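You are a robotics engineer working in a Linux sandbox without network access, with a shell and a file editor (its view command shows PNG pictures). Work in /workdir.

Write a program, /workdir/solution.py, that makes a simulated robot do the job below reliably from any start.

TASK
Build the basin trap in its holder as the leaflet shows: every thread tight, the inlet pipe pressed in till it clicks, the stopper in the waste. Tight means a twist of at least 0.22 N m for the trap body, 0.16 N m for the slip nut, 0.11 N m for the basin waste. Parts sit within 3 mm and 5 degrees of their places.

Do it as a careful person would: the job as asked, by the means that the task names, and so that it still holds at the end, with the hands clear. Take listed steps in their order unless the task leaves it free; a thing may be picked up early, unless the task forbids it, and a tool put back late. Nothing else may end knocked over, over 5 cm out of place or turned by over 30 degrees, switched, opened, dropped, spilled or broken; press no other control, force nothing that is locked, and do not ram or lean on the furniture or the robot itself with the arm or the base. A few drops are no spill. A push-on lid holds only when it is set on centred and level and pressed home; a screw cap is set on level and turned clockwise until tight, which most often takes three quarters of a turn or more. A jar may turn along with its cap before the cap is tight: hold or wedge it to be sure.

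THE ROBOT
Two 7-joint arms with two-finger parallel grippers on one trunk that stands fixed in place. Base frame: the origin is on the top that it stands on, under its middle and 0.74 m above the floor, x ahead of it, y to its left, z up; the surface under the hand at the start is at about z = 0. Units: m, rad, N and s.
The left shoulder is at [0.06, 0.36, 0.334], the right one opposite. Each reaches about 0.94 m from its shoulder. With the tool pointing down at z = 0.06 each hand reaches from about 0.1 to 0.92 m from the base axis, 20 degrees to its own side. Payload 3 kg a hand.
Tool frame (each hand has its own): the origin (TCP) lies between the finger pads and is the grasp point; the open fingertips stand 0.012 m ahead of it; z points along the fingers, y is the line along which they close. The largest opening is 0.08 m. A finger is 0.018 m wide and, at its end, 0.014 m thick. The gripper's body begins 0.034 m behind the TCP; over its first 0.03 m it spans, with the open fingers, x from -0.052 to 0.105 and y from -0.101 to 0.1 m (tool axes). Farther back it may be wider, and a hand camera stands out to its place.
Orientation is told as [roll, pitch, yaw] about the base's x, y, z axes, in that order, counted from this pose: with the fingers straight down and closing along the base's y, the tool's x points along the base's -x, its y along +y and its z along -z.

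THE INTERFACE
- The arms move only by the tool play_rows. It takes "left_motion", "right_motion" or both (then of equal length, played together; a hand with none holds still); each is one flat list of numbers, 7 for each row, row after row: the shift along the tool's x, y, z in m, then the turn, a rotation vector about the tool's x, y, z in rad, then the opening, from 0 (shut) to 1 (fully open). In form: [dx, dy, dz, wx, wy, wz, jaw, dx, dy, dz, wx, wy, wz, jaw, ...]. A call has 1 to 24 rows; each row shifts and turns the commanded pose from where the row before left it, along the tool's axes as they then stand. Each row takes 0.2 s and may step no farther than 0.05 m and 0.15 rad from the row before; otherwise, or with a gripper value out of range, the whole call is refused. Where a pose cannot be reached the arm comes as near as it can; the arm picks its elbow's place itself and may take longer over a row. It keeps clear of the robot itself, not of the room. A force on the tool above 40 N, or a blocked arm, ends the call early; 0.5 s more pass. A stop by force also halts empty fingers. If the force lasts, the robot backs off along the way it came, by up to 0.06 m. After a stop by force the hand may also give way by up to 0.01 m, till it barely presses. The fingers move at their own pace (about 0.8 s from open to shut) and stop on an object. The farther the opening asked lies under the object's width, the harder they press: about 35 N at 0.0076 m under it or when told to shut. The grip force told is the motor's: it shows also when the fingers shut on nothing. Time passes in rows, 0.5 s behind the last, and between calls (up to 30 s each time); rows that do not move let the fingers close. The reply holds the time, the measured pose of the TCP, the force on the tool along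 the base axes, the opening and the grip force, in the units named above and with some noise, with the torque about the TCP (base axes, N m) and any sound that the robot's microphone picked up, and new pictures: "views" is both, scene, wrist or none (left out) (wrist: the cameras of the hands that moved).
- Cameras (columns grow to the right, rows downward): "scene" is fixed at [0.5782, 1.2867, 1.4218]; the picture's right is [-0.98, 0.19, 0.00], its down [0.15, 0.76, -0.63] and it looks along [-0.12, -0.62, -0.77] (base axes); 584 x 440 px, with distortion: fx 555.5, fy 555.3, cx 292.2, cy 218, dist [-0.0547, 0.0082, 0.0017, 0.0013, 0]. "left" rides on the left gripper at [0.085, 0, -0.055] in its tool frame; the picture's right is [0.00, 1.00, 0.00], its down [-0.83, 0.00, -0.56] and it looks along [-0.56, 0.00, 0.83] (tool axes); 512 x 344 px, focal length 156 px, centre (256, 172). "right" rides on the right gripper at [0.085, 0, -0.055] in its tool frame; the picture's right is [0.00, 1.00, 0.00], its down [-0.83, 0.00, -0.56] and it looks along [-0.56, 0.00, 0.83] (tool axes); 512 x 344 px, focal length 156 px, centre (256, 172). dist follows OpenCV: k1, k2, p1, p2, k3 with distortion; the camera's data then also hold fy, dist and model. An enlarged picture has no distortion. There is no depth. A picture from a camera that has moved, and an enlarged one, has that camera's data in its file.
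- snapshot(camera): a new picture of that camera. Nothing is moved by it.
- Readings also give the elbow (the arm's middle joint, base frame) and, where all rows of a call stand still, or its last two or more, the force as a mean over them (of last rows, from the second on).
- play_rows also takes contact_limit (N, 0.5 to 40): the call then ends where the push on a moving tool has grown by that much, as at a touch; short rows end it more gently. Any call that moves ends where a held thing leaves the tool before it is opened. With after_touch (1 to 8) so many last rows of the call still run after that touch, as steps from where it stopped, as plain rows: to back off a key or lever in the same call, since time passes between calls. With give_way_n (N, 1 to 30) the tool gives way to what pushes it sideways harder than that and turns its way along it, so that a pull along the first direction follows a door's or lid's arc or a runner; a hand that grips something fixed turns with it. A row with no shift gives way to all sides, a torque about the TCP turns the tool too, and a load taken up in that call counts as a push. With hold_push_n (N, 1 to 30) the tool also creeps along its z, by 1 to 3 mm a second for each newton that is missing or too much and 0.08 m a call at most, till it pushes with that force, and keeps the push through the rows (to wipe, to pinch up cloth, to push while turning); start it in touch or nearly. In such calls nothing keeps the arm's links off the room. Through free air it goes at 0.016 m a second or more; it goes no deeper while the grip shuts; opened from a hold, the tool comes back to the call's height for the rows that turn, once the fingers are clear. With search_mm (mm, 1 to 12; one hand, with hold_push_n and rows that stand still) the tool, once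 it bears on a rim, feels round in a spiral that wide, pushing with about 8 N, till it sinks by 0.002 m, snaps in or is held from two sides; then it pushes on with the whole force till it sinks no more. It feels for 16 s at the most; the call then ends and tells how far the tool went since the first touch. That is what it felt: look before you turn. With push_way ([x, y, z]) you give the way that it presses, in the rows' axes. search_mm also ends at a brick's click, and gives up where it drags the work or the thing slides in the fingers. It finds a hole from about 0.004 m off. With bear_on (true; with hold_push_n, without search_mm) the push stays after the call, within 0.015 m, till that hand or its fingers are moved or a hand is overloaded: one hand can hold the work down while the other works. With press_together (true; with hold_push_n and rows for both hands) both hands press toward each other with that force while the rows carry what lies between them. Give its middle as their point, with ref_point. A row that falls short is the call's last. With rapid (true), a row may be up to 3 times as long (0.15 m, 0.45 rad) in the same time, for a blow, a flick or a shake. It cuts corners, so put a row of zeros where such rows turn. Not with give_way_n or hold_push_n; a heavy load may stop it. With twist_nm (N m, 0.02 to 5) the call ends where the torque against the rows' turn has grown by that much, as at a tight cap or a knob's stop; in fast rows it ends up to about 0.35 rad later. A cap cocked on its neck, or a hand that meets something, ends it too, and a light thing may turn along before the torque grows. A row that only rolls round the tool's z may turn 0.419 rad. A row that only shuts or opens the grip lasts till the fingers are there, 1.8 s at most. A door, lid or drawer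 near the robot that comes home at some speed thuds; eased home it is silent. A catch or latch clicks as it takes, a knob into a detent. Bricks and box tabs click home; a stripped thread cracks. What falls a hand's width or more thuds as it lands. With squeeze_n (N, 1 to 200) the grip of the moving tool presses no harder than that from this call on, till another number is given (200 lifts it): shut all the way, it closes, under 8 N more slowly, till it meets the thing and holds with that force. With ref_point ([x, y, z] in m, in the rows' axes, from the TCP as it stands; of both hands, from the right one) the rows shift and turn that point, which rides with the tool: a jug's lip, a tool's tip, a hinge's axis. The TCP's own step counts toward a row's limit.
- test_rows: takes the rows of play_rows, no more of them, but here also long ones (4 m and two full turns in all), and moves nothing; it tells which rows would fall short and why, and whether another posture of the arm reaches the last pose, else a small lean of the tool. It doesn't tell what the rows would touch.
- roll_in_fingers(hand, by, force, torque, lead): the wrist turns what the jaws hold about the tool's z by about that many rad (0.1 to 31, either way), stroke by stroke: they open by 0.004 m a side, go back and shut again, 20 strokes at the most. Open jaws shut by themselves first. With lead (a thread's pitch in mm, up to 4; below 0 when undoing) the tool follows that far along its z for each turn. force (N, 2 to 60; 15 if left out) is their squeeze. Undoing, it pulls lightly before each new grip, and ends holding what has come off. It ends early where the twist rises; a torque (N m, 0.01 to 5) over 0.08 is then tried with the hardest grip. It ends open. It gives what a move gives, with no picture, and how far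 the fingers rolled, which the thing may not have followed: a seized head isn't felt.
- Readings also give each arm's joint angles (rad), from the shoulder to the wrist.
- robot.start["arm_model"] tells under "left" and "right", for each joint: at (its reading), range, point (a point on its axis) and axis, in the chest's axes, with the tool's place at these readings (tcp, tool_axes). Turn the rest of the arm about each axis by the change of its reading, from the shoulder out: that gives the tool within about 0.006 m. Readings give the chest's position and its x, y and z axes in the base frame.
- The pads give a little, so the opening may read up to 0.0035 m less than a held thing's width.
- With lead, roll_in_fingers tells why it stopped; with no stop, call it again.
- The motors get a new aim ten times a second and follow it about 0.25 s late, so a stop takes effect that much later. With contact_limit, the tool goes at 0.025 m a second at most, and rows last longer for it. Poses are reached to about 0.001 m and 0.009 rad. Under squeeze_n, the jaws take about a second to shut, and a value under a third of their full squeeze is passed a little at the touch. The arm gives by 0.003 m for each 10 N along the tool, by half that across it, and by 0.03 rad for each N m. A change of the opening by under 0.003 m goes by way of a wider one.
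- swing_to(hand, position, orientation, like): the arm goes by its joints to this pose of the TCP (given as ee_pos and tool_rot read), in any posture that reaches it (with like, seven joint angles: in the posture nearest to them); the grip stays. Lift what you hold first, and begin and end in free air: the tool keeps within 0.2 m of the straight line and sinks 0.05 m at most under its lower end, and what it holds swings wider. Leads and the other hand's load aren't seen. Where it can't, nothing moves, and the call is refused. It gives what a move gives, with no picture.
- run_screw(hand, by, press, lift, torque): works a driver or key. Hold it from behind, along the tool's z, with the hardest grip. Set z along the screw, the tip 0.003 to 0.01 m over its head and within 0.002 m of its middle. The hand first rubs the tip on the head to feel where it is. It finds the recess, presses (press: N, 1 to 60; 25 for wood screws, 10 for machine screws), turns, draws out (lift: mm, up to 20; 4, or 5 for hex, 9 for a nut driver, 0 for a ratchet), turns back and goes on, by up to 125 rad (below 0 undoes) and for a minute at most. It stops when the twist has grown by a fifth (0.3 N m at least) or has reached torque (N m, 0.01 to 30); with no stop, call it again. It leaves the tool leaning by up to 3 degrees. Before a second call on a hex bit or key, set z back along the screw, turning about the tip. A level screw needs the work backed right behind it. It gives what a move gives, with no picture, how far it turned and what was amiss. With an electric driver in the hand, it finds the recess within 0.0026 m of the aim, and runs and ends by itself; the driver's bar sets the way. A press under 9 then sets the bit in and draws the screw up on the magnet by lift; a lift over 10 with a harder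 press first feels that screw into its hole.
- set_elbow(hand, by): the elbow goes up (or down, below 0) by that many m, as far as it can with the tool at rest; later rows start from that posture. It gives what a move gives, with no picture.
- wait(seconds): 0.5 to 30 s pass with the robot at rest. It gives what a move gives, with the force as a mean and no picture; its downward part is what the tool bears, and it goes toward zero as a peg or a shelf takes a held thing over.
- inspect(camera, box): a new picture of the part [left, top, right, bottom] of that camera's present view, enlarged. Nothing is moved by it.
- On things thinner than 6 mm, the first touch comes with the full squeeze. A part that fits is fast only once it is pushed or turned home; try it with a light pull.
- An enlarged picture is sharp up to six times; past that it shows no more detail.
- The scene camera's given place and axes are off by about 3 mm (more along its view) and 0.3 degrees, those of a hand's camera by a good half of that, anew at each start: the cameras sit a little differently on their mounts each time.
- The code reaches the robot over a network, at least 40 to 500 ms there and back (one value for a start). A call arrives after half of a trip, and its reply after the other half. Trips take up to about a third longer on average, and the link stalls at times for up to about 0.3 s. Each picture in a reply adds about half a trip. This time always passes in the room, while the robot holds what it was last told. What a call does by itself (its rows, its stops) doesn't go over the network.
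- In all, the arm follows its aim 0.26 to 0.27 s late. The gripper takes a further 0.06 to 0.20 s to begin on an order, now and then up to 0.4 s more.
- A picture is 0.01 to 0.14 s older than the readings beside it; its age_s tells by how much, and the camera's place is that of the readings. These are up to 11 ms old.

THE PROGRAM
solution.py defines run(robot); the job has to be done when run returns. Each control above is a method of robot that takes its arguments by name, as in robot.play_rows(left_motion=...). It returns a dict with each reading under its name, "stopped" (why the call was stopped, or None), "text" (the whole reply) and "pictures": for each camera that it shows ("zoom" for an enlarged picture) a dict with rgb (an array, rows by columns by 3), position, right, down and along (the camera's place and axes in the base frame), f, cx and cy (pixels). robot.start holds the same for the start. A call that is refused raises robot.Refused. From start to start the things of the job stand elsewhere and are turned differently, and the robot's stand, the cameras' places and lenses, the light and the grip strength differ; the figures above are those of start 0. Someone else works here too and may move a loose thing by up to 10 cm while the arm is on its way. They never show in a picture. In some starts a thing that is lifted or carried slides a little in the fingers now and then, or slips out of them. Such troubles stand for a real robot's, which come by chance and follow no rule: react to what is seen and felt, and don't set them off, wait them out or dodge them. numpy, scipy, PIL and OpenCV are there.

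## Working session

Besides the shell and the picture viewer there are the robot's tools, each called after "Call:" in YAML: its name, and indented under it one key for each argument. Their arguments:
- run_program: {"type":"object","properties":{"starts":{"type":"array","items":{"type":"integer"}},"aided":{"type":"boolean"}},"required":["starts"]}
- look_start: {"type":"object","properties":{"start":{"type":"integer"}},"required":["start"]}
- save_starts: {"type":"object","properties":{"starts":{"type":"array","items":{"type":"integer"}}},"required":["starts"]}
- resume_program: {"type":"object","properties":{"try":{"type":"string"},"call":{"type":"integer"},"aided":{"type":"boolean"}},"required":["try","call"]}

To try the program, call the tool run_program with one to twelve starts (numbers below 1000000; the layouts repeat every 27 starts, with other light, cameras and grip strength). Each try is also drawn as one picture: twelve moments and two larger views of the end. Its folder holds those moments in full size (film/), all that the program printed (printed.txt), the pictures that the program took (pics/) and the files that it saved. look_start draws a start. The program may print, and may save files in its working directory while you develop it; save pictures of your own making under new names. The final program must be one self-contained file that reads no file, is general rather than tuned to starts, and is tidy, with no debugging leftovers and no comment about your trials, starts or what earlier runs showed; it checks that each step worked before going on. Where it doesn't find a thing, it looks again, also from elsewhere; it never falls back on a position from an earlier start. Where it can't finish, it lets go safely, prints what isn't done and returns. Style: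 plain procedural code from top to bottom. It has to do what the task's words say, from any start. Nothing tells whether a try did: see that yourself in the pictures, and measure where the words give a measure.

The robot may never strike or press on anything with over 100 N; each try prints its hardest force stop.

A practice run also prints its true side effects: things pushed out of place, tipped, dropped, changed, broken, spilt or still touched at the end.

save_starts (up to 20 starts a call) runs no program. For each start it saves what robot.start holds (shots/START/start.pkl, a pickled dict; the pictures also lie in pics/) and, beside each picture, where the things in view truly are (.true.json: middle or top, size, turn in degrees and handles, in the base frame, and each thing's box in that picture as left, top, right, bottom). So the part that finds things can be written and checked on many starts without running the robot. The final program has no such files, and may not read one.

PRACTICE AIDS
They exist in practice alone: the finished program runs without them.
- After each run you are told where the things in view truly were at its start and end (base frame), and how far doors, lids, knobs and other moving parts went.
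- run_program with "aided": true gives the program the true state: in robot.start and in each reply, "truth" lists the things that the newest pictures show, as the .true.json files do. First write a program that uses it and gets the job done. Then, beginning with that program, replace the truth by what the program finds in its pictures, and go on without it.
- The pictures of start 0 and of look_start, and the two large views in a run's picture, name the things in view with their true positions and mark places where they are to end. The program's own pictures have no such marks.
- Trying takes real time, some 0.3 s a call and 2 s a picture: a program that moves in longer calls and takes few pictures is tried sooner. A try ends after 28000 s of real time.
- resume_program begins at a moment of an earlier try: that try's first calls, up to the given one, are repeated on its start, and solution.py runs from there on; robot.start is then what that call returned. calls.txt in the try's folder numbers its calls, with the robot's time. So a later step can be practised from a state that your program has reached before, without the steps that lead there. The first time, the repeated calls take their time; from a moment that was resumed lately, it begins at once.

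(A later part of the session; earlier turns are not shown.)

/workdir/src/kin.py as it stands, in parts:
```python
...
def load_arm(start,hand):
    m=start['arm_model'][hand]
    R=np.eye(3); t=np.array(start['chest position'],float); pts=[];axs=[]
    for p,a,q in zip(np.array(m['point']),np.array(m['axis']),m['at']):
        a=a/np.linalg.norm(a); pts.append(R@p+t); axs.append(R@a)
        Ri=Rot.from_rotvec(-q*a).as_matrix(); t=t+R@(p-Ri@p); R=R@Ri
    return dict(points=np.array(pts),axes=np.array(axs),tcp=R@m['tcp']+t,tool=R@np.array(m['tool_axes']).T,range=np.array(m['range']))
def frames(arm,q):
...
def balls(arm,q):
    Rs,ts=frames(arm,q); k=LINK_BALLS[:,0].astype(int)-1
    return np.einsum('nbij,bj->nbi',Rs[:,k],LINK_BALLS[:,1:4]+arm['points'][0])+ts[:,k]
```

View /workdir/tmp/a.png

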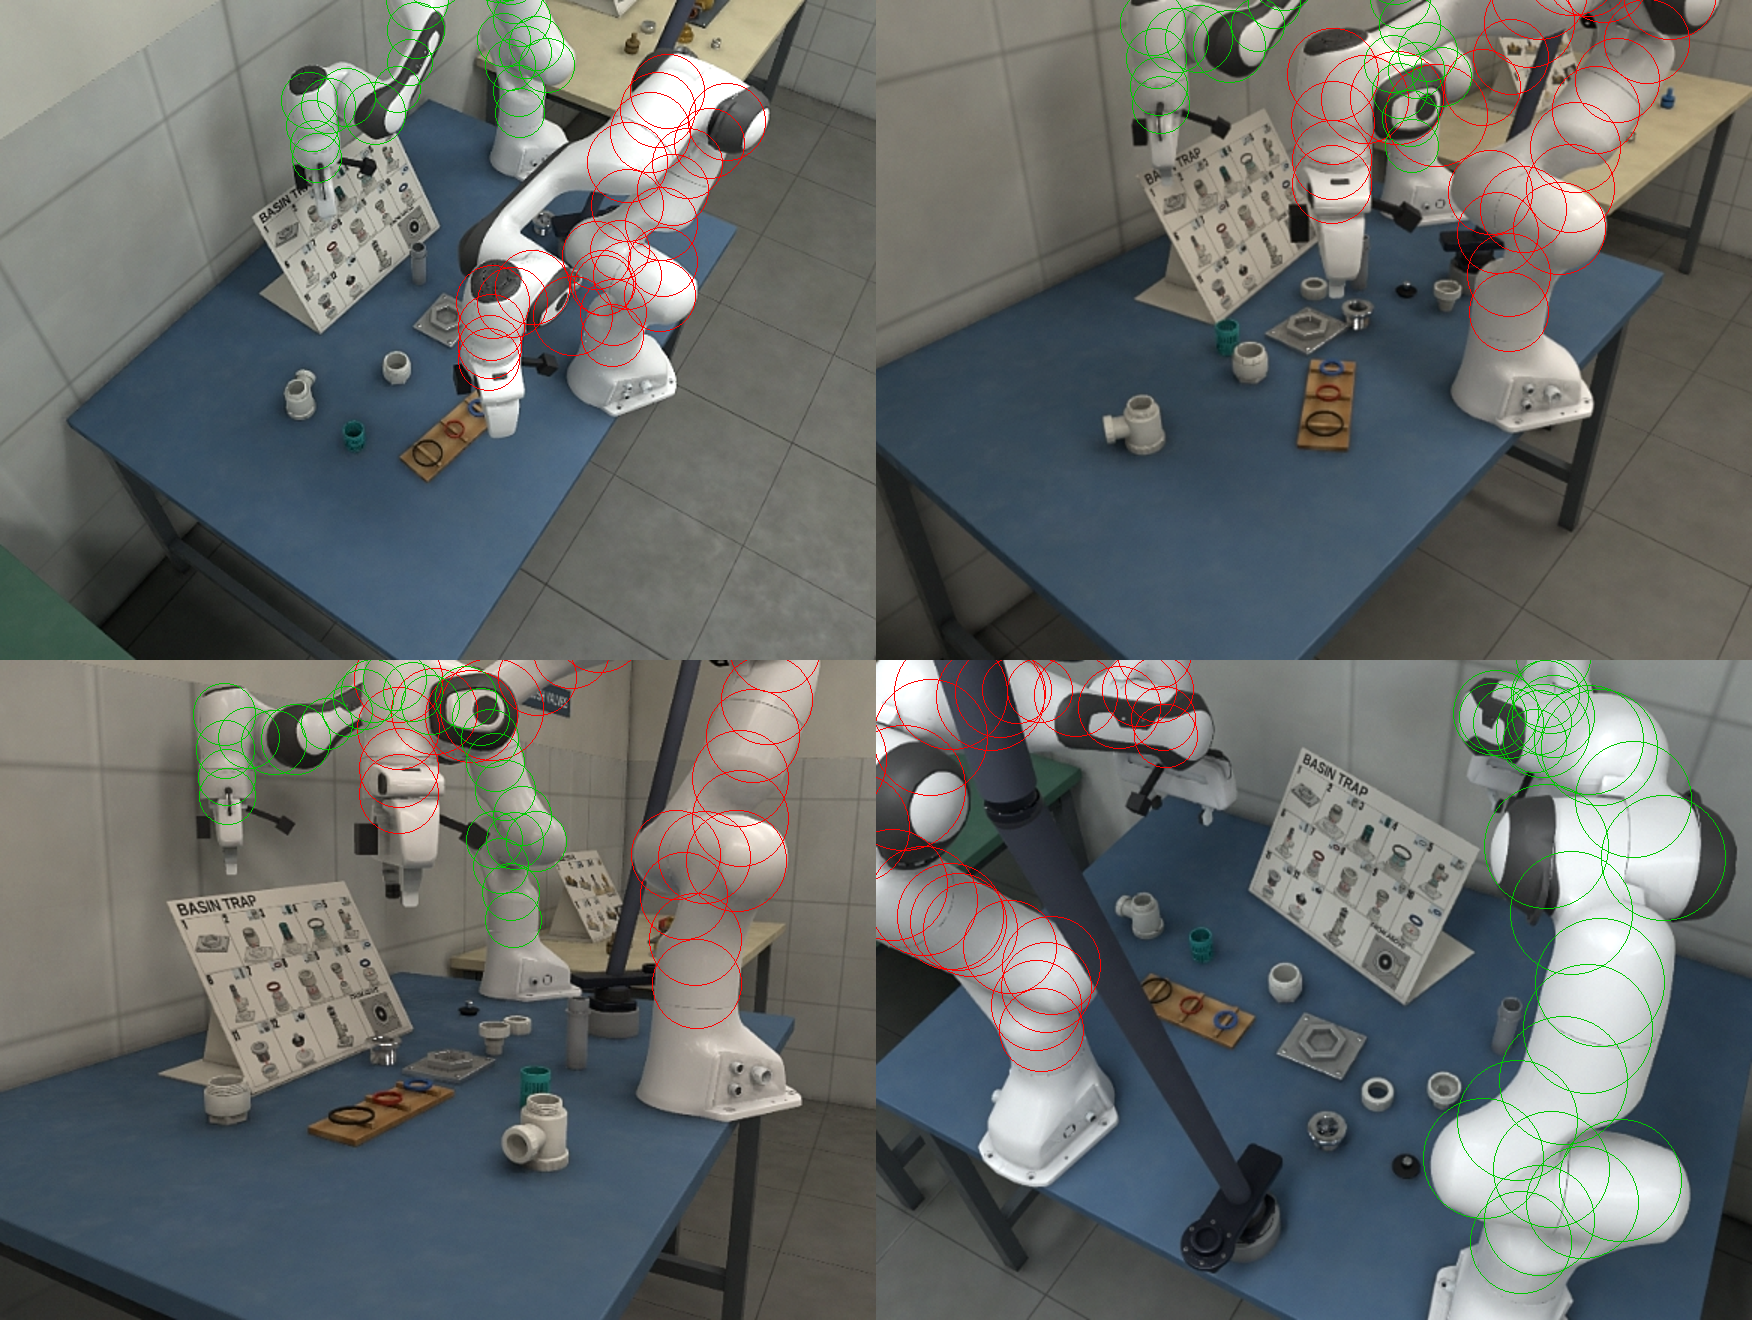

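```bash
cd /workdir; rm src/kin.py; cat > src/00_head.py <<'EOF'
import cv2
import numpy as np
from scipy.ndimage import map_coordinates
from scipy.optimize import least_squares
from scipy.spatial.transform import Rotation as Rot

HANDS = ('left', 'right')
UP = np.array([0., 0., 1.])
TOOL_DOWN = np.diag([-1., 1., -1.])
FULL_OPENING = 0.08

# What the program knows at the moment: the robot, its last readings and the things on the table.
S = {}


class Trouble(Exception):
    """A step went wrong in a way that the step itself cannot mend."""

EOF
cat > src/20_kin.py <<'EOF'
# ---------------------------------------------------------------- geometry of the robot

# Balls that fill the right arm (the left is its mirror image): link, place from the shoulder at zero angles, radius.
LINK_BALLS = np.array([
    [1, 0, 0, -.17, .06], [1, 0, -.01, -.11, .062], [1, 0, -.045, -.055, .06], [1, 0, -.07, 0, .062],
    [2, 0, 0, 0, .06], [2, 0, .07, 0, .062], [2, 0, .045, .055, .06], [2, 0, .01, .11, .062], [2, 0, 0, .17, .06],
    [3, 0, 0, .22, .058], [3, .035, .03, .27, .056], [3, .0825, .055, .316, .058],
    [4, .0825, -.055, .316, .058], [4, .04, -.03, .365, .056], [4, 0, 0, .415, .058],
    [5, 0, 0, .47, .058], [5, 0, .04, .525, .052], [5, 0, .072, .585, .042], [5, 0, .085, .64, .042],
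    [5, 0, .075, .7, .056], [6, 0, 0, .7, .054], [6, -.045, 0, .695, .05], [6, -.088, 0, .66, .05],
    [6, -.088, 0, .715, .047], [7, -.088, 0, .76, .046], [7, -.088, 0, .79, .046]])
# Balls that fill the gripper's body and its camera, in the tool frame.
HAND_BALLS = np.array(
    [[0, y, -.058, .025] for y in np.linspace(-.075, .075, 7)]
    + [[0, y, -.088, .031] for y in np.linspace(-.072, .072, 5)]
    + [[0, y, z, r] for y, z, r in ((-.088, -.048, .016), (.088, -.048, .016), (-.06, -.125, .03), (.06, -.125, .03))]
    + [[-.036, y, z, .02] for y in (-.014, .014) for z in (-.058, -.08)]
    + [[.09, 0, -.062, .022], [.06, 0, -.08, .014]])
# Balls that fill the feet of both arms and the mast between them, in the base frame.
STAND_BALLS = np.array(
    [[x, side * .36 + y, z, r] for side in (1, -1)
     for x, y, z, r in ((.06, 0, .03, .075), (.06, 0, .1, .062), (-.02, 0, .05, .08),
                        (.01, .06, .01, .038), (.01, -.06, .01, .038))]
    + [[0, 0, .025, .056], [0, 0, .07, .042]]
    + [[x, y, .1, .018] for x in (-.09, -.05, .02, .045, .068) for y in (-.014, .014)]
    + [[-.226 * (z - .11), 0, z, .028] for z in np.arange(.13, 1.1, .04)])


def unit(v):
    return v / np.linalg.norm(v, axis=-1, keepdims=True)


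def heading(angle):
    return np.stack([np.cos(angle), np.sin(angle), 0 * angle], -1)


def wrap(angle, period=2 * np.pi):
    return (angle + period / 2) % period - period / 2


def turned(vector):
    return Rot.from_rotvec(vector).as_matrix()


def tool_axes(yaw, pitch=0.0, roll=0.0):
    """Tool axes for the angles as the robot tells them."""
    return Rot.from_euler('xyz', np.stack(np.broadcast_arrays(roll, pitch, yaw), -1)).as_matrix() @ TOOL_DOWN


def tool_angles(axes):
    return Rot.from_matrix(axes @ TOOL_DOWN).as_euler('xyz')


def load_arm(start, hand):
    """The arm's joints and tool in the base frame with all angles at zero."""
    model = start['arm_model'][hand]
    turn, shift, points, axes = np.eye(3), np.array(start['chest position'], float), [], []
    for point, axis, angle in zip(np.array(model['point']), unit(np.array(model['axis'])), model['at']):
        points.append(turn @ point + shift)
        axes.append(turn @ axis)
        back = turned(-angle * axis)
        shift, turn = shift + turn @ (point - back @ point), turn @ back
    mirror = [1, -1 if hand == 'left' else 1, 1]
    return dict(points=np.array(points), axes=np.array(axes), range=np.array(model['range']),
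                cross=np.array([np.cross(np.eye(3), axis) for axis in axes]),
                tcp=turn @ model['tcp'] + shift, tool=turn @ np.array(model['tool_axes']).T,
                balls=LINK_BALLS[:, 1:4] * mirror + points[0])


def forward(hand, q):
    """For rows of joint angles: the TCP, the tool axes, and each link's turn and shift."""
    arm, q = S['arm'][hand], np.atleast_2d(q)
    turn, shift, turns, shifts = np.eye(3)[None], np.zeros((1, 3)), [], []
    for i, (k, point) in enumerate(zip(arm['cross'], arm['points'])):
        angle = q[:, i, None, None]
        step = np.eye(3) + np.sin(angle) * k + (1 - np.cos(angle)) * (k @ k)
        shift, turn = shift + (turn @ (point - step @ point)[..., None])[..., 0], turn @ step
        turns.append(turn)
        shifts.append(shift)
    return turn @ arm['tcp'] + shift, turn @ arm['tool'], np.stack(turns, 1), np.stack(shifts, 1)


def inverse(hand, place, axes, q, rounds=30, margin=0.05):
    """Joint angles near the rows of q that reach the poses, and which of them do."""
    arm, q = S['arm'][hand], np.array(np.atleast_2d(q), float)
    low, high = arm['range'][:, 0] + margin, arm['range'][:, 1] - margin
    for left in range(rounds, -1, -1):
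        q = np.clip(q, low, high)
        tcp, tool, turns, shifts = forward(hand, q)
        error = np.hstack([place - tcp, 0.3 * Rot.from_matrix(axes @ tool.transpose(0, 2, 1)).as_rotvec()])
        done = np.linalg.norm(error, axis=1) < 5e-4
        if left == 0 or done.all():
            return q, done
        axis = np.einsum('nkij,kj->nki', turns, arm['axes'])
        lever = tcp[:, None] - np.einsum('nkij,kj->nki', turns, arm['points']) - shifts
        jacobian = np.concatenate([np.cross(axis, lever), 0.3 * axis], 2)
        for _ in range(2):
            square = jacobian.transpose(0, 2, 1) @ jacobian + 4e-4 * np.eye(6)
            step = (jacobian @ np.linalg.solve(square, error[..., None]))[..., 0]
            jacobian = jacobian * ~((q <= low) & (step < 0) | (q >= high) & (step > 0))[..., None]
        q = q + step * np.minimum(1, 0.5 / (np.abs(step).max(1, keepdims=True) + 1e-9))


def postures(hand, place, axes, tries=6):
    """Several elbow-up postures for each pose: the index of the pose and the joint angles."""
    arm, side = S['arm'][hand], -1 if hand == 'left' else 1
    axes = axes.reshape(-1, 3, 3)
    index = np.repeat(np.arange(len(axes)), tries)
    place, axes = np.broadcast_to(place, (len(axes), 3))[index], axes[index]
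    wrist = place - 0.2 * axes[:, :, 2] - arm['points'][0]
    bearing, reach = np.arctan2(wrist[:, 1], wrist[:, 0]), np.hypot(wrist[:, 0], wrist[:, 1])
    yaw = np.arctan2(axes[:, 1, 1], axes[:, 0, 1]) - np.pi / 2
    middle = arm['range'][6].mean()
    q = np.tile([0., 0., 0., 0., 0., 1., 0.], (len(index), 1))
    q[:, 0], q[:, 1], q[:, 3] = side * bearing, 2.2 * reach - 0.9, 3.6 - 3 * reach
    q[:, 6] = middle + wrap(side * (bearing - yaw) - middle)
    scatter = S['random'].normal(size=q.shape) * [.7, .5, .7, .1, .7, .3, .5]
    scatter[::tries] = 0
    q, done = inverse(hand, place, axes, q + scatter)
    return index[done], q[done]


def awkwardness(hand, q):
    """How far postures are from an upright elbow with room left in every joint."""
    limits = S['arm'][hand]['range']
    room = np.minimum(q - limits[:, 0], limits[:, 1] - q)
    elbow = robot_balls(hand, q, 0)[0][:, 11:13, 2].mean(1)
    return (0.25 * (q[:, 2] ** 2 + q[:, 4] ** 2) + 12 * (np.maximum(0.3 - room, 0) ** 2).sum(1)
            + 8 * np.maximum(0.5 - elbow, 0) + 3 * np.maximum(0.95 - q[:, 3], 0))


def robot_balls(hand, q, opening, load=()):
    """Middles and radii of the balls that fill an arm, its gripper, its fingers and its load."""
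    tcp, tool, turns, shifts = forward(hand, q)
    link = LINK_BALLS[:, 0].astype(int) - 1
    fingers = [[0, side * (opening / 2 + y), z, r] for side in (1, -1)
               for y, z, r in ((.006, .001, .011), (.012, -.02, .014))]
    local = np.vstack([HAND_BALLS, fingers, *load])
    middles = np.concatenate([np.einsum('nbij,bj->nbi', turns[:, link], S['arm'][hand]['balls']) + shifts[:, link],
                              np.einsum('nij,bj->nbi', tool, local[:, :3]) + tcp[:, None]], 1)
    return middles, np.concatenate([LINK_BALLS[:, 4], local[:, 3]])


def ball_gap(middles, radii, others, other_radii):
    """The least gap, for each row, between two sets of balls."""
    square = ((middles ** 2).sum(-1)[..., None] + (others ** 2).sum(-1)[..., None, :]
              - 2 * middles @ np.swapaxes(others, -1, -2))
    return (np.sqrt(np.maximum(square, 0)) - radii[:, None] - other_radii).min((1, 2))


def clearance(hand, q, opening, load=(), skip=(), alone=False):
    """The least gap, for each posture, to the robot itself, the room and the things not in skip."""
    middles, radii = robot_balls(hand, q, opening, load)
    fingers = len(LINK_BALLS) + len(HAND_BALLS)
    gaps = [ball_gap(middles[:, 9:], radii[9:], STAND_BALLS[:, :3], STAND_BALLS[:, 3]) - 0.01,
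            ball_gap(middles[:, 19:], radii[19:], middles[:, :9], radii[:9]) - 0.01,
            (middles[:, 9:fingers, 2] - radii[9:fingers]).min(1) - 0.01]
    if not alone:
        other = other_hand(hand)
        theirs, their_radii = robot_balls(other, joints(other), FULL_OPENING, S['load'][other])
        gaps.append(ball_gap(middles, radii, theirs[0], their_radii) - 0.015)
    middles, radii = middles[:, 9:], radii[9:]
    for name, (x, y, radius, top) in obstacles():
        if name not in skip:
            out, over = np.hypot(middles[..., 0] - x, middles[..., 1] - y) - radius, middles[..., 2] - top
            gap = np.hypot(np.maximum(out, 0), np.maximum(over, 0)) + np.minimum(np.maximum(out, over), 0)
            gaps.append((gap - radii).min(1))
    for planes in S['solids'].values():
        gaps.append(((middles @ planes[:, :3].T - planes[:, 3]).max(-1) - radii).min(1))
    return np.min(gaps, 0)


def other_hand(hand):
    return HANDS[1 - HANDS.index(hand)]

EOF
cat > src/30_move.py <<'EOF'
# ---------------------------------------------------------------- moving

def call(control, **arguments):
    """Use a control of the robot and keep its readings."""
    reply = getattr(S['robot'], control)(**arguments)
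    if 'left_ee_pos' in reply:
        S['now'] = reply
    return reply


def joints(hand):
    return np.array(S['now'][hand + '_joint angles'])


def pose(hand):
    roll, pitch, yaw = S['now'][hand + '_tool_rot']
    return np.array(S['now'][hand + '_ee_pos']), tool_axes(yaw, pitch, roll)


def play(hand, steps, **options):
    """Play rows of six numbers with the grip as last told."""
    rows = [float(value) for step in steps for value in (*step, S['jaw'][hand])]
    return call('play_rows', **{hand + '_motion': rows}, **options)


def shift(hand, offset, turn=(0, 0, 0), stride=0.03, **options):
    """Shift and turn the tool in a straight line; both are given along the base axes."""
    axes, offset = pose(hand)[1], np.array(offset, float)
    turn = axes.T @ turn
    count = int(max(1, np.ceil(np.linalg.norm(offset) / stride), np.ceil(np.linalg.norm(turn) / 0.14)))
    steps = [[*((axes @ turned(turn * i / count)).T @ offset / count), *(turn / count)] for i in range(count)]
    for first in range(0, count, 24):
        reply = play(hand, steps[first:first + 24], **options)
        if reply['stopped']:
            break
    return reply


def glide(hand, place, axes=None, **options):
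    """Go to a pose in a straight line."""
    here, now = pose(hand)
    turn = np.zeros(3) if axes is None else Rot.from_matrix(axes @ now.T).as_rotvec()
    return shift(hand, place - here, turn, **options)


def set_opening(hand, opening, **options):
    S['jaw'][hand] = float(np.clip(opening / FULL_OPENING, 0, 1))
    return play(hand, np.zeros((2, 6)), **options)


def way_is_free(hand, start, goal, need):
    """Whether the straight way by the joints keeps the gap needed, or near its ends as much as they have."""
    count = int(np.abs(goal - start).max() / 0.04) + 3
    way = np.linspace(start, goal, count)
    gap = clearance(hand, way, S['now'][hand + '_opening'], S['load'][hand])
    tcp = forward(hand, way)[0]
    least = np.minimum(gap[0] + 0.15 * np.linalg.norm(tcp - tcp[0], axis=1),
                       gap[-1] + 0.15 * np.linalg.norm(tcp - tcp[-1], axis=1)) - 0.003
    return (gap >= np.minimum(need, least)).all() and tcp[:, 2].min() > min(tcp[0, 2], tcp[-1, 2]) - 0.02


def find_way(hand, goal):
    """Postures that lead to the goal through free air, by way of up to two raised ones."""
    start = joints(hand)
    for need in (0.035, 0.02, 0.008):
        if way_is_free(hand, start, goal, need):
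            return [goal]
        share = S['random'].uniform(-0.1, 1.1, (160, 1))
        stops = start + share * (goal - start) + S['random'].normal(size=(160, 7)) * 0.15
        tcp, tool = forward(hand, stops)[:2]
        tcp += S['random'].normal(size=tcp.shape) * 0.06
        tcp[:, 2] = np.maximum(tcp[:, 2], S['random'].uniform(0.2, 0.48, len(tcp)))
        stops, done = inverse(hand, tcp, tool, stops)
        stops = stops[done & (clearance(hand, stops, S['now'][hand + '_opening'], S['load'][hand]) > need)]
        stops = stops[np.argsort(np.linalg.norm(stops - start, axis=1) + np.linalg.norm(stops - goal, axis=1))]
        firsts, lasts = [], []
        for stop in stops:
            from_start, to_goal = way_is_free(hand, start, stop, need), way_is_free(hand, stop, goal, need)
            if from_start and to_goal:
                return [stop, goal]
            firsts += [stop] * int(from_start)
            lasts += [stop] * int(to_goal)
        for first in firsts[:8]:
            for last in lasts[:8]:
                if way_is_free(hand, first, last, need):
                    return [first, last, goal]
    return None


def travel(hand, goal):
    """Bring the arm into a posture, in swings short enough to keep to the planned way."""
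    way = find_way(hand, goal)
    if way is None:
        raise Trouble('no free way for the %s arm' % hand)
    for stop in way:
        start = joints(hand)
        count = int(np.ceil(max(np.abs(stop - start)[:6].max() / 0.6, abs(stop[6] - start[6]) / 1.5, 1e-3)))
        for q in np.linspace(start, stop, count + 1)[1:]:
            tcp, tool = forward(hand, q)[:2]
            try:
                reply = call('swing_to', hand=hand, position=tcp[0].tolist(),
                             orientation=tool_angles(tool[0]).tolist(), like=q.tolist())
            except S['robot'].Refused as refusal:
                raise Trouble('the %s arm cannot swing there: %s' % (hand, refusal))
            if reply['stopped']:
                raise Trouble('the %s arm was stopped: %s' % (hand, reply['stopped']))

EOF
cat > dev.py <<'EOF'
# ---- dev helpers (not part of the final program)
import pickle, os, time
np.set_printoptions(suppress=True,precision=4,linewidth=200)
def brief(h,r=None):
    r=r or S['now']
    return f"t={r['time']} p={np.round(r[h+'_ee_pos'],4)} r={np.round(r[h+'_tool_rot'],3)} F={r[h+'_ft_force']} T={r[h+'_torque']} o={r[h+'_opening']} g={r[h+'_grip_force']} stop={r['stopped']} {extra(r)}"
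def extra(r):
    return ' | '.join(l for l in r['text'].split('\n') if not l.startswith(('left_','right_','chest','time:')))
def truth_of(n):
    import json
    d={}
    for c in ('scene','left','right'):
        for o in json.load(open(f'/workdir/shots/{n}/pics/000_{c}.true.json'))['things']: d[o['name']]=o
    return d
EOF
cat > ex2.py <<'EOF'
def obstacles():
    return [(n,(t['centre'][0],t['centre'][1],max(t['size'][:2])/2,t['foot_top_z'][1])) for n,t in S['T'].items() if 'leaf' not in n and 'board' not in n]
def leaflet_planes(c,yaw):
    ex=heading(np.array(yaw)); ey=np.cross(UP,ex); n=unit(np.array(-ey*0.265+UP*0.15))
    return np.array([[*ex,ex@c+.21],[*-ex,-ex@c+.21],[*ey,ey@c+.1],[*UP,.265],[*n,n@(c-ey*.0965)]])
def cam(h):
    p,R=pose(h); a=np.radians(34.17)
    return dict(position=p+R@[0.085,0,-0.055],right=R@[0,1,0],down=R@[-np.cos(a),0,-np.sin(a)],along=R@[-np.sin(a),0,np.cos(a)],f=156.2,cx=256,cy=172)
def proj(c,P):
    d=np.asarray(P)-c['position']; z=d@c['along']
    return np.stack([d@c['right']/z*c['f']+c['cx'],d@c['down']/z*c['f']+c['cy']],-1)
LOG=[]
def zoom(h,P,rad,tag):
    c=cam(h); u=proj(c,P); z=(np.array(P)-c['position'])@c['along']
    W,H=512,344
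    hh=min(max(rad/z*c['f'],H/12),H/2); ww=hh*W/H
    x=np.clip(u[0],ww,W-ww); y=np.clip(u[1],hh,H-hh)
    pic=S['robot'].inspect(camera=h,box=[int(x-ww),int(y-hh),int(x+ww),int(y+hh)])['pictures']['zoom']
    LOG.append(dict(tag=tag,hand=h,pic=pic,pose={k:pose(k) for k in HANDS},opening=S['now']['right_opening']))
    pickle.dump(LOG,open('log.pkl','wb'))
def goto(h,P,Rs,skip=()):
    i,q=postures(h,P,Rs,8)
    if len(q)==0: return False
    c=clearance(h,q,0.08,S['load'][h],skip); cost=awkwardness(h,q)+40*np.maximum(0.03-c,0)
    k=np.argmin(cost)
    if c[k]<0.005: return False
    t=S['now']['time']; travel(h,q[k]); print('  swing',round(S['now']['time']-t,1),'dq',np.abs(joints(h)-q[k]).max(),'dp',pose(h)[0]-P,'gap',round(c[k],3))
    return True
def run(robot):
    S.update(robot=robot,now=robot.start,arm={h:load_arm(robot.start,h) for h in HANDS},random=np.random.default_rng(0),load={h:() for h in HANDS},jaw={h:1. for h in HANDS})
    T=S['T']=truth_of(START); L=T['trap leaflet']
    S['solids']={'leaflet':leaflet_planes(np.array([*L['centre'][:2],0]),np.radians(L['yaw'])),'wall':np.array([[-1,0,0,-0.80]])}
    goto('left',np.array([.3,.62,.35]),tool_axes(0.8))
    h='right'
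    for y in (0.8,2.3,-0.7,3.8):
        if goto(h,np.array([*HOLDER,0.07]),tool_axes(y)):
            play(h,np.zeros((2,6))); zoom(h,[*HOLDER,0.01],0.065,'holder')
    for n in NAMES:
        t=T[n]; c=np.array(t['centre']); top=t['foot_top_z'][1]
        if n=='trap body': c=c-0.0135*heading(np.radians(t['yaw']))
        for y in (0.8,2.3,-0.7,3.8):
            try:
                if goto(h,np.array([c[0],c[1],top+0.045]),tool_axes(y)):
                    play(h,np.zeros((2,6))); zoom(h,c+[0,0,0.005],0.04,n)
            except Trouble as e: print(n,y,e)
    goto('right',np.array([.42,-.05,.33]),tool_axes(np.pi/2))
    goto('left',np.array([.42,.13,.30]),tool_axes(-np.pi/2,-np.pi/4))
    zoom('left',np.array([.42,-.05,.38]),0.1,'hand')
    for n in NAMES:
        t=T[n]; c=np.array(t['centre']); top=t['foot_top_z'][1]
        if n=='trap body': c=c-0.0135*heading(np.radians(t['yaw']))
        yaws=np.arange(0,6.28,0.3)
        if n in ('cup seal','neck seal','waste washer'): yaws=np.radians(t['yaw'])+np.array([-1,1])*np.pi/2
        if n=='trap body': yaws=np.radians(t['yaw'])+np.array([0,np.pi])
        try:
            goto('left',np.array([.3,.62,.35]),tool_axes(0.8))
            P=np.array([c[0],c[1],top+0.002])
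            i,q=postures(h,P,tool_axes(yaws),8)
            cost=awkwardness(h,q)+100*np.maximum(0.02-clearance(h,q,0.08,(),(n,)),0); k=np.argmin(cost); R=tool_axes(yaws[i[k]])
            q2,ok=inverse(h,P+[0,0,0.06],R,q[k]); travel(h,q2[0])
            glide(h,P+[0,0,0.02],R); glide(h,P,R,contact_limit=10); print(n,brief(h))
            set_opening(h,0,squeeze_n=25); print(n,brief(h))
            zoom(h,P-[0,0,0.01],0.04,n+' gripped')
            shift(h,[0,0,0.08]); S['load'][h]=[[0,0,z,0.03] for z in np.arange(0,top,0.02)]; S['T']=dict(T); del S['T'][n]
            goto('right',np.array([.42,-.05,.33]),tool_axes(np.pi/2))
            goto('left',np.array([.42,.13,.30]),tool_axes(-np.pi/2,-np.pi/4))
            play(h,np.zeros((2,6)))
            zoom('left',np.array([.42,-.05,.33-t['size'][2]/2]),max(0.035,t['size'][2]*.6),n+' side'); print(n,brief(h))
            goto('left',np.array([.3,.62,.35]),tool_axes(0.8))
            q2,ok=inverse(h,P+[0,0,0.08],R,q[k]); travel(h,q2[0])
            glide(h,P+[0,0,0.01],R); glide(h,P-[0,0,0.002],R,contact_limit=4,stride=0.003); print(n,brief(h))
            set_opening(h,0.08); shift(h,[0,0,0.06]); S['load'][h]=(); S['T']=T
        except Trouble as e: print(n,e); return
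EOF
(cat src/00_head.py src/20_kin.py src/30_move.py dev.py; echo "START=9; HOLDER=(0.345,0.04); NAMES=['trap cup','waste stopper','dip pipe','slip nut','inlet pipe','trap body','neck seal','waste washer','cup seal']"; cat ex2.py) > solution.py
```

```text
(no output)
```

Call:
run_program:
  starts: [9]

```text
start 9: the program ran to its end; ended at 313 s after 193 calls; force stops 0; side effects: none; picture: runs/005_start9/film.png
truly, at the start (base frame, m): trap cup middle [0.197, 0.065, 0.026], turned -43.0 degrees; hair catcher middle [0.34, 0.501, 0.026], turned -18.0 degrees; cup seal middle [0.306, 0.32, 0.02], turned -80.0 degrees; dip pipe middle [0.325, -0.125, 0.055], turned -84.0 degrees; neck seal middle [0.319, 0.246, 0.021], turned -80.0 degrees; waste washer middle [0.33, 0.177, 0.02], turned -80.0 degrees; waste stopper middle [0.164, 0.227, 0.014], turned 78.0 degrees; trap body middle [0.481, 0.302, 0.037], turned 80.0 degrees; slip nut middle [0.456, -0.071, 0.012], turned 53.0 degrees; inlet pipe middle [0.453, -0.199, 0.024], turned -72.0 degrees; basin waste middle [0.173, -0.106, 0.019], turned -32.0 degrees; trap leaflet middle [0.627, -0.031, 0.133], turned -97.0 degrees; seal board middle [0.318, 0.25, 0.009], turned -80.0 degrees
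truly, at the end (base frame, m): trap cup middle [0.197, 0.066, 0.026], turned -43.0 degrees; hair catcher middle [0.34, 0.501, 0.026], turned -18.0 degrees; cup seal middle [0.306, 0.32, 0.02], turned -80.0 degrees; dip pipe middle [0.325, -0.125, 0.055], turned -84.0 degrees; neck seal middle [0.319, 0.246, 0.021], turned -80.0 degrees; waste washer middle [0.33, 0.177, 0.02], turned -80.0 degrees; waste stopper middle [0.164, 0.227, 0.014], turned 78.0 degrees; trap body middle [0.481, 0.302, 0.037], turned 80.0 degrees; slip nut middle [0.456, -0.071, 0.012], turned 53.0 degrees; inlet pipe middle [0.453, -0.199, 0.024], turned -72.0 degrees; seal board middle [0.318, 0.25, 0.009], turned -80.0 degrees
-0.0002  0.0004] gap 0.033
  swing 7.5 dq 0.007213500917323534 dp [-0.0002  0.      0.    ] gap 0.035
  swing 4.0 dq 0.0519456400378358 dp [ 0.     -0.0003  0.0003] gap 0.035
  swing 6.0 dq 0.02337423450218668 dp [ 0.0001  0.     -0.0002] gap 0.034
  swing 8.8 dq 0.05894670088117725 dp [ 0.0002  0.0001 -0.0001] gap 0.035
  swing 7.1 dq 0.003097405067813641 dp [-0.0003 -0.0002 -0.0003] gap 0.037
  swing 3.1 dq 0.04701724342570863 dp [ 0.0001  0.     -0.0003] gap 0.04
  swing 7.1 dq 0.0036739156097087416 dp [ 0.0001 -0.0001  0.    ] gap 0.04
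  swing 10.1 dq 0.0051860091904245564 dp [-0.0002  0.0002  0.0001] gap 0.034
  swing 8.1 dq 0.031107128656337135 dp [-0.0001  0.     -0.0003] gap 0.025
  swing 4.0 dq 0.017412943910840584 dp [ 0.     -0.0002 -0.0001] gap 0.023
  swing 4.9 dq 0.022992439197291326 dp [-0.0005 -0.0003  0.0001] gap 0.187
  swing 5.4 dq 0.018133644675133342 dp [ 0.     -0.0002 -0.0002] gap 0.106
  swing 5.7 dq 0.012672851377389382 dp [-0.0007  0.0005 -0.0005] gap 0.169
trap cup t=282.5 p=[0.1975 0.0658 0.0554] r=[ 0.    -0.003  2.7  ] F=[0.1, 0.6, 0.3] T=[0.03, 0.0, -0.05] o=0.0803 g=0.0 stop=None right joints allow a turn about the tool's z of: [4.189, -2.967]
trap cup t=284.5 p=[0.1974 0.065  0.0556] r=[ 0.    -0.003  2.7  ] F=[0.0, -0.3, -0.3] T=[0.0, -0.01, 0.02] o=0.0482 g=27.1 stop=None right joints allow a turn about the tool's z of: [4.189, -2.967]
  swing 1.9 dq 0.012992439247043519 dp [ 0.0003 -0.0007  0.0001] gap 0.177
  swing 5.2 dq 0.011263937500076981 dp [ 0.0001 -0.0001 -0.0001] gap 0.107
trap cup t=294.2 p=[ 0.4202 -0.0502  0.3299] r=[ 0.002 -0.004  1.574] F=[-0.2, 0.3, -0.6] T=[-0.02, 0.03, -0.01] o=0.0482 g=26.4 stop=None right joints allow a turn about the tool's z of: [2.967, -2.793]
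  swing 5.5 dq 0.014672851377592555 dp [-0.0005  0.0002  0.0002] gap 0.169
trap cup t=304.3 p=[0.1974 0.0668 0.0555] r=[ 0.004 -0.005  2.698] F=[0.3, -0.4, 1.0] T=[0.0, -0.03, 0.0] o=0.0482 g=26.6 stop=stopped in row 4 (right hand): the force on the tool changed by as much as was asked; the commanded pose now lies on the row's line, as far along as the tool got right joints allow a turn about the tool's z of: [4.189, -2.967] | stopped in row 4 (right hand): the force on the tool changed by as much as was asked; the commanded pose now lies on the row's line, as far along as the tool got
  swing 1.0 dq 0.010327148622407356 dp [ 0.     -0.0002  0.0003] gap 0.134
waste stopper the right arm cannot swing there: it found no way there; nothing moved
```

```bash
cd /workdir; grep -v '^  swing' runs/005_start9/printed.txt | cut -c1-200 | head; python3 - <<'EOF'
import pickle, numpy as np
from PIL import Image
L=pickle.load(open('/workdir/runs/005_start9/log.pkl','rb'))
from collections import Counter
print(Counter(l['tag'] for l in L))
Image.fromarray(np.hstack([np.clip(l['pic']['rgb']*1.3,0,255).astype('u1') for l in L[-3:]])).save('/workdir/tmp/a.png')
EOF
tail -8 runs/005_start9/calls.txt | cut -c1-250
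```

```text
trap cup t=282.5 p=[0.1975 0.0658 0.0554] r=[ 0.    -0.003  2.7  ] F=[0.1, 0.6, 0.3] T=[0.03, 0.0, -0.05] o=0.0803 g=0.0 stop=None right joints allow a turn about the tool's z of: [4.189, -2.967]
trap cup t=284.5 p=[0.1974 0.065  0.0556] r=[ 0.    -0.003  2.7  ] F=[0.0, -0.3, -0.3] T=[0.0, -0.01, 0.02] o=0.0482 g=27.1 stop=None right joints allow a turn about the tool's z of: [4.189, -2.967]
trap cup t=294.2 p=[ 0.4202 -0.0502  0.3299] r=[ 0.002 -0.004  1.574] F=[-0.2, 0.3, -0.6] T=[-0.02, 0.03, -0.01] o=0.0482 g=26.4 stop=None right joints allow a turn about the tool's z of: [2.967, -2.7
trap cup t=304.3 p=[0.1974 0.0668 0.0555] r=[ 0.004 -0.005  2.698] F=[0.3, -0.4, 1.0] T=[0.0, -0.03, 0.0] o=0.0482 g=26.6 stop=stopped in row 4 (right hand): the force on the tool changed by as much a
waste stopper the right arm cannot swing there: it found no way there; nothing moved
Counter({'holder': 4, 'trap cup': 4, 'dip pipe': 4, 'slip nut': 4, 'inlet pipe': 4, 'trap body': 4, 'neck seal': 4, 'waste washer': 4, 'cup seal': 2, 'hand': 1, 'trap cup gripped': 1, 'trap cup side': 1})
185 301.4 s swing_to
186 302.6 s play_rows
187 304.3 s play_rows
188 305.8 s play_rows
189 306.8 s play_rows
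190 307.8 s swing_to
191 310.3 s swing_to
192 312.6 s swing_to
```

View /workdir/tmp/a.png

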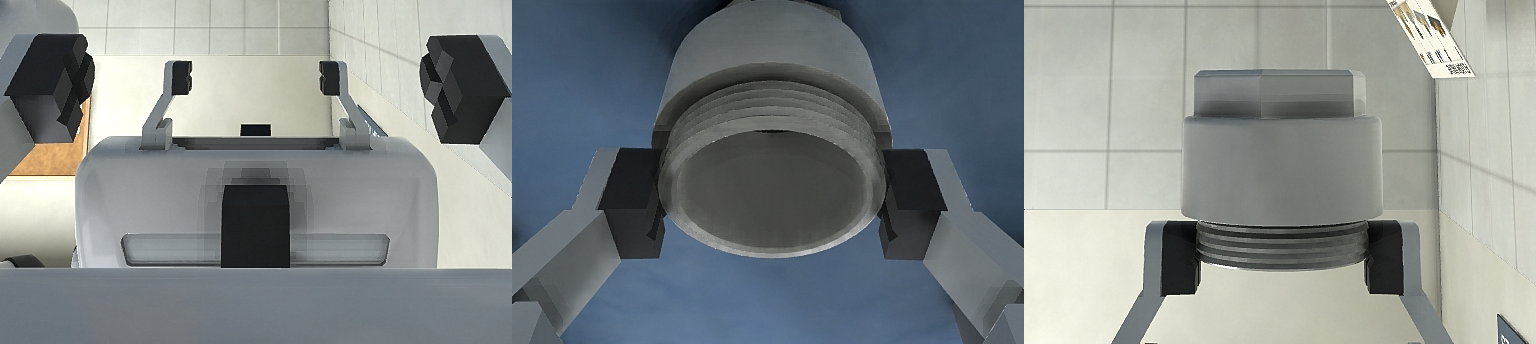

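```bash
cd /workdir
python3 - <<'EOF'
s=open('/workdir/ex2.py').read()
head=s[:s.index('def run(robot)')]
open('/workdir/exhead.py','w').write(head)
open('/workdir/ex3.py','w').write('''
def park(h,az): return np.array([-az if h=='left' else az,-0.15,0,2.3,0,0.99,-0.8])
def run(robot):
    S.update(robot=robot,now=robot.start,arm={h:load_arm(robot.start,h) for h in HANDS},random=np.random.default_rng(0),load={h:() for h in HANDS},jaw={h:1. for h in HANDS})
    T=S['T']=truth_of(10); L=T['trap leaflet']
    n=heading(np.radians(-45.))
    S['solids']={'leaflet':leaflet_planes(np.array([*L['centre'][:2],0]),np.radians(L['yaw'])),'wall':np.array([[*-n,-n@[.33,.14,0]-.46]])}
    travel('left',park('left',2.3))
    c=robot.start['pictures']['scene']
    for n,t in T.items():
        if 'leaf' in n: continue
        u=proj(c,np.array(t['centre'])); w=49
        x=np.clip(u[0],w,584-w); y=u[1]
        pic=robot.inspect(camera='scene',box=[int(x-w),int(y-37),int(x+w),int(y+37)])['pictures']['zoom']
        LOG.append(dict(tag=n+' scene',hand='scene',pic=pic))
    h='right'
    for n in ('basin waste','hair catcher'):
        t=T[n]; c=np.array(t['centre']); top=t['foot_top_z'][1]
        for y in (0.8,2.3,3.8):
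            try:
                if goto(h,np.array([c[0],c[1],top+0.045]),tool_axes(y)):
                    play(h,np.zeros((2,6))); zoom(h,c+[0,0,0.005],0.04,n)
            except Trouble as e: print(n,y,e)
    for P0,y,d in (([.2,.1,.2],-0.9,[-.14,.26,-.15]),([.2,.1,.2],2.2,[-.14,.26,-.15]),([.2,.1,.2],0.7,[-.14,.26,-.15]),([.3,0.02,.06],0,[-.3,0,0]),([.3,0.02,.06],3.14,[-.3,0,0]),([.3,0.02,.06],1.57,[-.3,0,0]),([.3,0.02,.25],1.57,[-.4,0,0])):
        T0=S['T']; 
        R=tool_axes(y); P0=np.array(P0); Ph=P0.copy(); Ph[2]=max(Ph[2],0.2)
        if not goto(h,Ph,R): print('no',P0); continue
        d=np.array(d); N=22
        rows=[*(R.T@(P0-Ph)),0,0,0,1.]+[*(R.T@d/N),0,0,0,1.]*N
        r=robot.test_rows(right_motion=[float(v) for v in rows]); print(P0,y,r['text'][:400])
        q=joints(h); g=[]
        for k in range(N+1):
            q,ok=inverse(h,P0+d*k/N,R,q); S['T']={}; g.append(clearance(h,q,0.08)[0] if ok[0] else np.nan); S['T']=T0
        print('  mine (row 1..)',np.round(np.array(g)*1000))
    travel('right',park('right',-0.1)*[1,1,1,1.15,1,1,1]-[0,.3,0,0,0,0,0])
    h='left'
    for n in ('waste stopper','slip nut'):
        t=T[n]; c=np.array(t['centre']); top=t['foot_top_z'][1]
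        for y in (-1.3,-2.8,0.2):
            try:
                if goto(h,np.array([c[0],c[1],top+0.045]),tool_axes(y)):
                    play(h,np.zeros((2,6))); zoom(h,c+[0,0,0.005],0.04,n)
            except Trouble as e: print(n,y,e)
''')
EOF
cat src/00_head.py src/20_kin.py src/30_move.py dev.py exhead.py ex3.py > solution.py
```

```text
(no output)
```

Call:
run_program:
  starts: [10]

```text
start 10: the program crashed; ended at 83 s after 64 calls; force stops 1, the hardest at 40 N; side effects: none; picture: runs/006_start10/film.png
truly, at the start (base frame, m): trap cup middle [0.682, 0.281, 0.026], turned -124.0 degrees; hair catcher middle [0.282, 0.339, 0.026], turned 56.0 degrees; cup seal middle [0.534, 0.36, 0.02], turned -138.0 degrees; dip pipe middle [0.151, 0.183, 0.055], turned 118.0 degrees; neck seal middle [0.477, 0.311, 0.021], turned -138.0 degrees; waste washer middle [0.425, 0.264, 0.02], turned -138.0 degrees; waste stopper middle [0.211, -0.19, 0.014], turned -22.0 degrees; trap body middle [0.349, 0.514, 0.037], turned 37.0 degrees; slip nut middle [0.164, -0.044, 0.012], turned -4.0 degrees; inlet pipe middle [0.251, 0.08, 0.024], turned -143.0 degrees; basin waste middle [0.438, 0.084, 0.019], turned -113.0 degrees; trap leaflet middle [0.564, -0.011, 0.133], turned -136.0 degrees; seal board middle [0.481, 0.314, 0.009], turned -138.0 degrees
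truly, at the end (base frame, m): trap cup middle [0.682, 0.281, 0.026], turned -124.0 degrees; hair catcher middle [0.282, 0.339, 0.026], turned 56.0 degrees; cup seal middle [0.534, 0.36, 0.02], turned -138.0 degrees; dip pipe middle [0.151, 0.183, 0.055], turned 118.0 degrees; neck seal middle [0.477, 0.311, 0.021], turned -138.0 degrees; waste washer middle [0.425, 0.264, 0.02], turned -138.0 degrees; waste stopper middle [0.211, -0.19, 0.014], turned -22.0 degrees; trap body middle [0.349, 0.514, 0.037], turned 37.0 degrees; slip nut middle [0.164, -0.044, 0.012], turned -4.0 degrees; inlet pipe middle [0.251, 0.08, 0.024], turned -143.0 degrees; basin waste middle [0.438, 0.084, 0.019], turned -113.0 degrees; trap leaflet middle [0.561, -0.102, 0.133], turned -121.0 degrees
43.  -53.  -63.  -73.  -85.  -91.  -86.  -96.  -93. -104. -118.]
  swing 2.1 dq 0.08234216984627185 dp [ 0.0001 -0.0001 -0.0003] gap 0.142
[0.3  0.02 0.06] 0 right hand would fall short: row 15, 16, 17, 18, 19, 20, 21, 22, 23 (row 15: the arm would meet the robot's body; short by 0.011 m and 0.0 rad; no clear posture reaches the last pose from here)
  mine (row 1..) [ 77.  81.  67.  54.  41.  27.  15.   2. -10. -20. -26. -26. -27. -24. -28. -36. -38. -34. -32. -34. -38. -50. -59.]
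  swing 7.2 dq 0.00924976189929616 dp [ 0.      0.0003 -0.0004] gap 0.142
[0.3  0.02 0.06] 3.14 right hand would fall short: row 19, 20, 21, 22, 23 (row 19: the arm would meet the robot's body; short by 0.015 m and 0.0 rad; no clear posture reaches the last pose from here)
  mine (row 1..) [ 77.  82.  82.  82.  81.  69.  58.  48.  38.  28.  15.   2. -10. -21. -28. -26. -29. -34. -32. -43. -46. -49. -59.]
  swing 4.1 dq 0.1010521725599144 dp [0.0003 0.0002 0.0001] gap 0.144
[0.3  0.02 0.06] 1.57 right hand would fall short: row 15, 16, 17, 18, 19, 20, 21, 22, 23 (row 15: the arm would meet the robot's body; short by 0.013 m and 0.0 rad; no clear posture reaches the last pose from here)
  mine (row 1..) [ 77.  82.  73.  60.  46.  33.  19.   6.  -8. -20. -31. -33. -33. -34. -34. -34. -39. -42. -44. -43. -42. -50. -59.]
  swing 1.4 dq 0.003656273463682913 dp [-0.0002 -0.0002  0.0002] gap 0.164
[0.3  0.02 0.25] 1.57 right hand would fall short: row 14, 15, 16, 17, 18, 19, 20, 21, 22, 23 (row 14: the arm would meet the robot's body; short by 0.012 m and 0.0 rad; no clear posture reaches the last pose from here)
  mine (row 1..) [164. 149. 135. 119. 103.  88.  73.  59.  45.  31.  18.   3. -13. -27. -38. -47. -46. -47. -47. -60. -63. -66. -63.]
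Traceback (most recent call last):
  File "solution.py", line 377, in run
    travel('right',park('right',-0.1)*[1,1,1,1.15,1,1,1]-[0,.3,0,0,0,0,0])
    ~~~~~~^^^^^^^^^^^^^^^^^^^^^^^^^^^^^^^^^^^^^^^^^^^^^^^^^^^^^^^^^^^^^^^^
  File "solution.py", line 299, in travel
    raise Trouble('the %s arm was stopped: %s' % (hand, reply['stopped']))
<run_path>.Trouble: the right arm was stopped: stopped (right hand): the force on the tool passed its limit at 40 N (the readings are from after the stop); the commanded pose is now the measured one
```

```bash
cd /workdir; grep -A1 '^\[' runs/006_start10/printed.txt | head -9 | cut -c1-330; cat src/00_head.py src/20_kin.py src/30_move.py dev.py exhead.py > tmp/t.py; cat >> tmp/t.py <<'EOF'
st=pickle.load(open('/workdir/shots/10/start.pkl','rb'))
S.update(now=st,arm={h:load_arm(st,h) for h in HANDS},random=np.random.default_rng(0),load={h:() for h in HANDS})
T=S['T']=truth_of(10); L=T['trap leaflet']; n=heading(np.radians(-45.))
sol={'leaflet':leaflet_planes(np.array([*L['centre'][:2],0]),np.radians(L['yaw'])),'wall':np.array([[*-n,-n@[.33,.14,0]-.46]])}
q=np.array([-0.1,-0.45,0,2.645,0,.99,-.8])
for k in sol:
    S['solids']={k:sol[k]}; print(k,forward('right',q)[0],clearance('right',q,.08,alone=True))
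EOF
python3 tmp/t.py; python3 - <<'EOF'
import pickle, numpy as np, glob
from PIL import Image
L=pickle.load(open('/workdir/runs/006_start10/log.pkl','rb'))
print([l['tag'] for l in L])
ims=[np.clip(l['pic']['rgb'][70:370,140:440]*1.5,0,255).astype('u1') for l in L[:12]]
f=sorted(glob.glob('/workdir/runs/006_start10/film/*'))
row3=np.hstack([np.array(Image.open(f[-1]).convert('RGB').resize((457,344)))]+[np.clip(l['pic']['rgb']*1.4,0,255).astype('u1') for l in (L[12],L[-1])]); row3=np.pad(row3,((0,0),(0,1800-row3.shape[1]),(0,0)))
Image.fromarray(np.vstack([np.hstack(ims[:6]),np.hstack(ims[6:12]),row3])).save('/workdir/tmp/a.png')
EOF
```

```text
[0.2 0.1 0.2] -0.9 right hand would fall short: row 10, 11, 12, 13, 14, 15, 16, 17, 18, 19, 20, 21, 22, 23 (row 10: the arm would meet the other arm; short by 0.015 m and 0.0 rad; no clear posture reaches the last pose from here)
  mine (row 1..) [  63.   56.   45.   38.   30.   21.   14.    8.    0.  -11.  -22.  -32.  -46.  -60.  -72.  -80.  -76.  -76.  -75.  -82.  -93. -104. -118.]
--
[0.2 0.1 0.2] 2.2 right hand would fall short: row 14, 15, 16, 17, 18, 19, 20, 21, 22, 23 (row 14: the arm would meet the other arm; short by 0.008 m and 0.0 rad; no clear posture reaches the last pose from here)
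  mine (row 1..) [  76.   73.   71.   70.   69.   69.   68.   65.   53.   40.   27.   15.    3.  -11.  -25.  -37.  -50.  -64.  -75.  -82.  -93. -104. -118.]
--
[0.2 0.1 0.2] 0.7 right hand would fall short: row 10, 11, 12, 13, 14, 15, 16, 17, 18, 19, 20, 21, 22, 23 (row 10: the arm would meet the other arm; short by 0.008 m and 0.0 rad; no clear posture reaches the last pose from here)
  mine (row 1..) [  76.   73.   71.   70.   62.   49.   36.   23.    9.   -5.  -18.  -31.  -43.  -53.  -63.  -73.  -85.  -91.  -86.  -96.  -93. -104. -118.]
--
leaflet [[ 0.4337 -0.3973  0.2862]] [0.093]
wall [[ 0.4337 -0.3973  0.2862]] [-0.0989]
['trap cup scene', 'hair catcher scene', 'cup seal scene', 'dip pipe scene', 'neck seal scene', 'waste washer scene', 'waste stopper scene', 'trap body scene', 'slip nut scene', 'inlet pipe scene', 'basin waste scene', 'seal board scene', 'basin waste', 'basin waste', 'basin waste', 'hair catcher', 'hair catcher', 'hair catcher']
```

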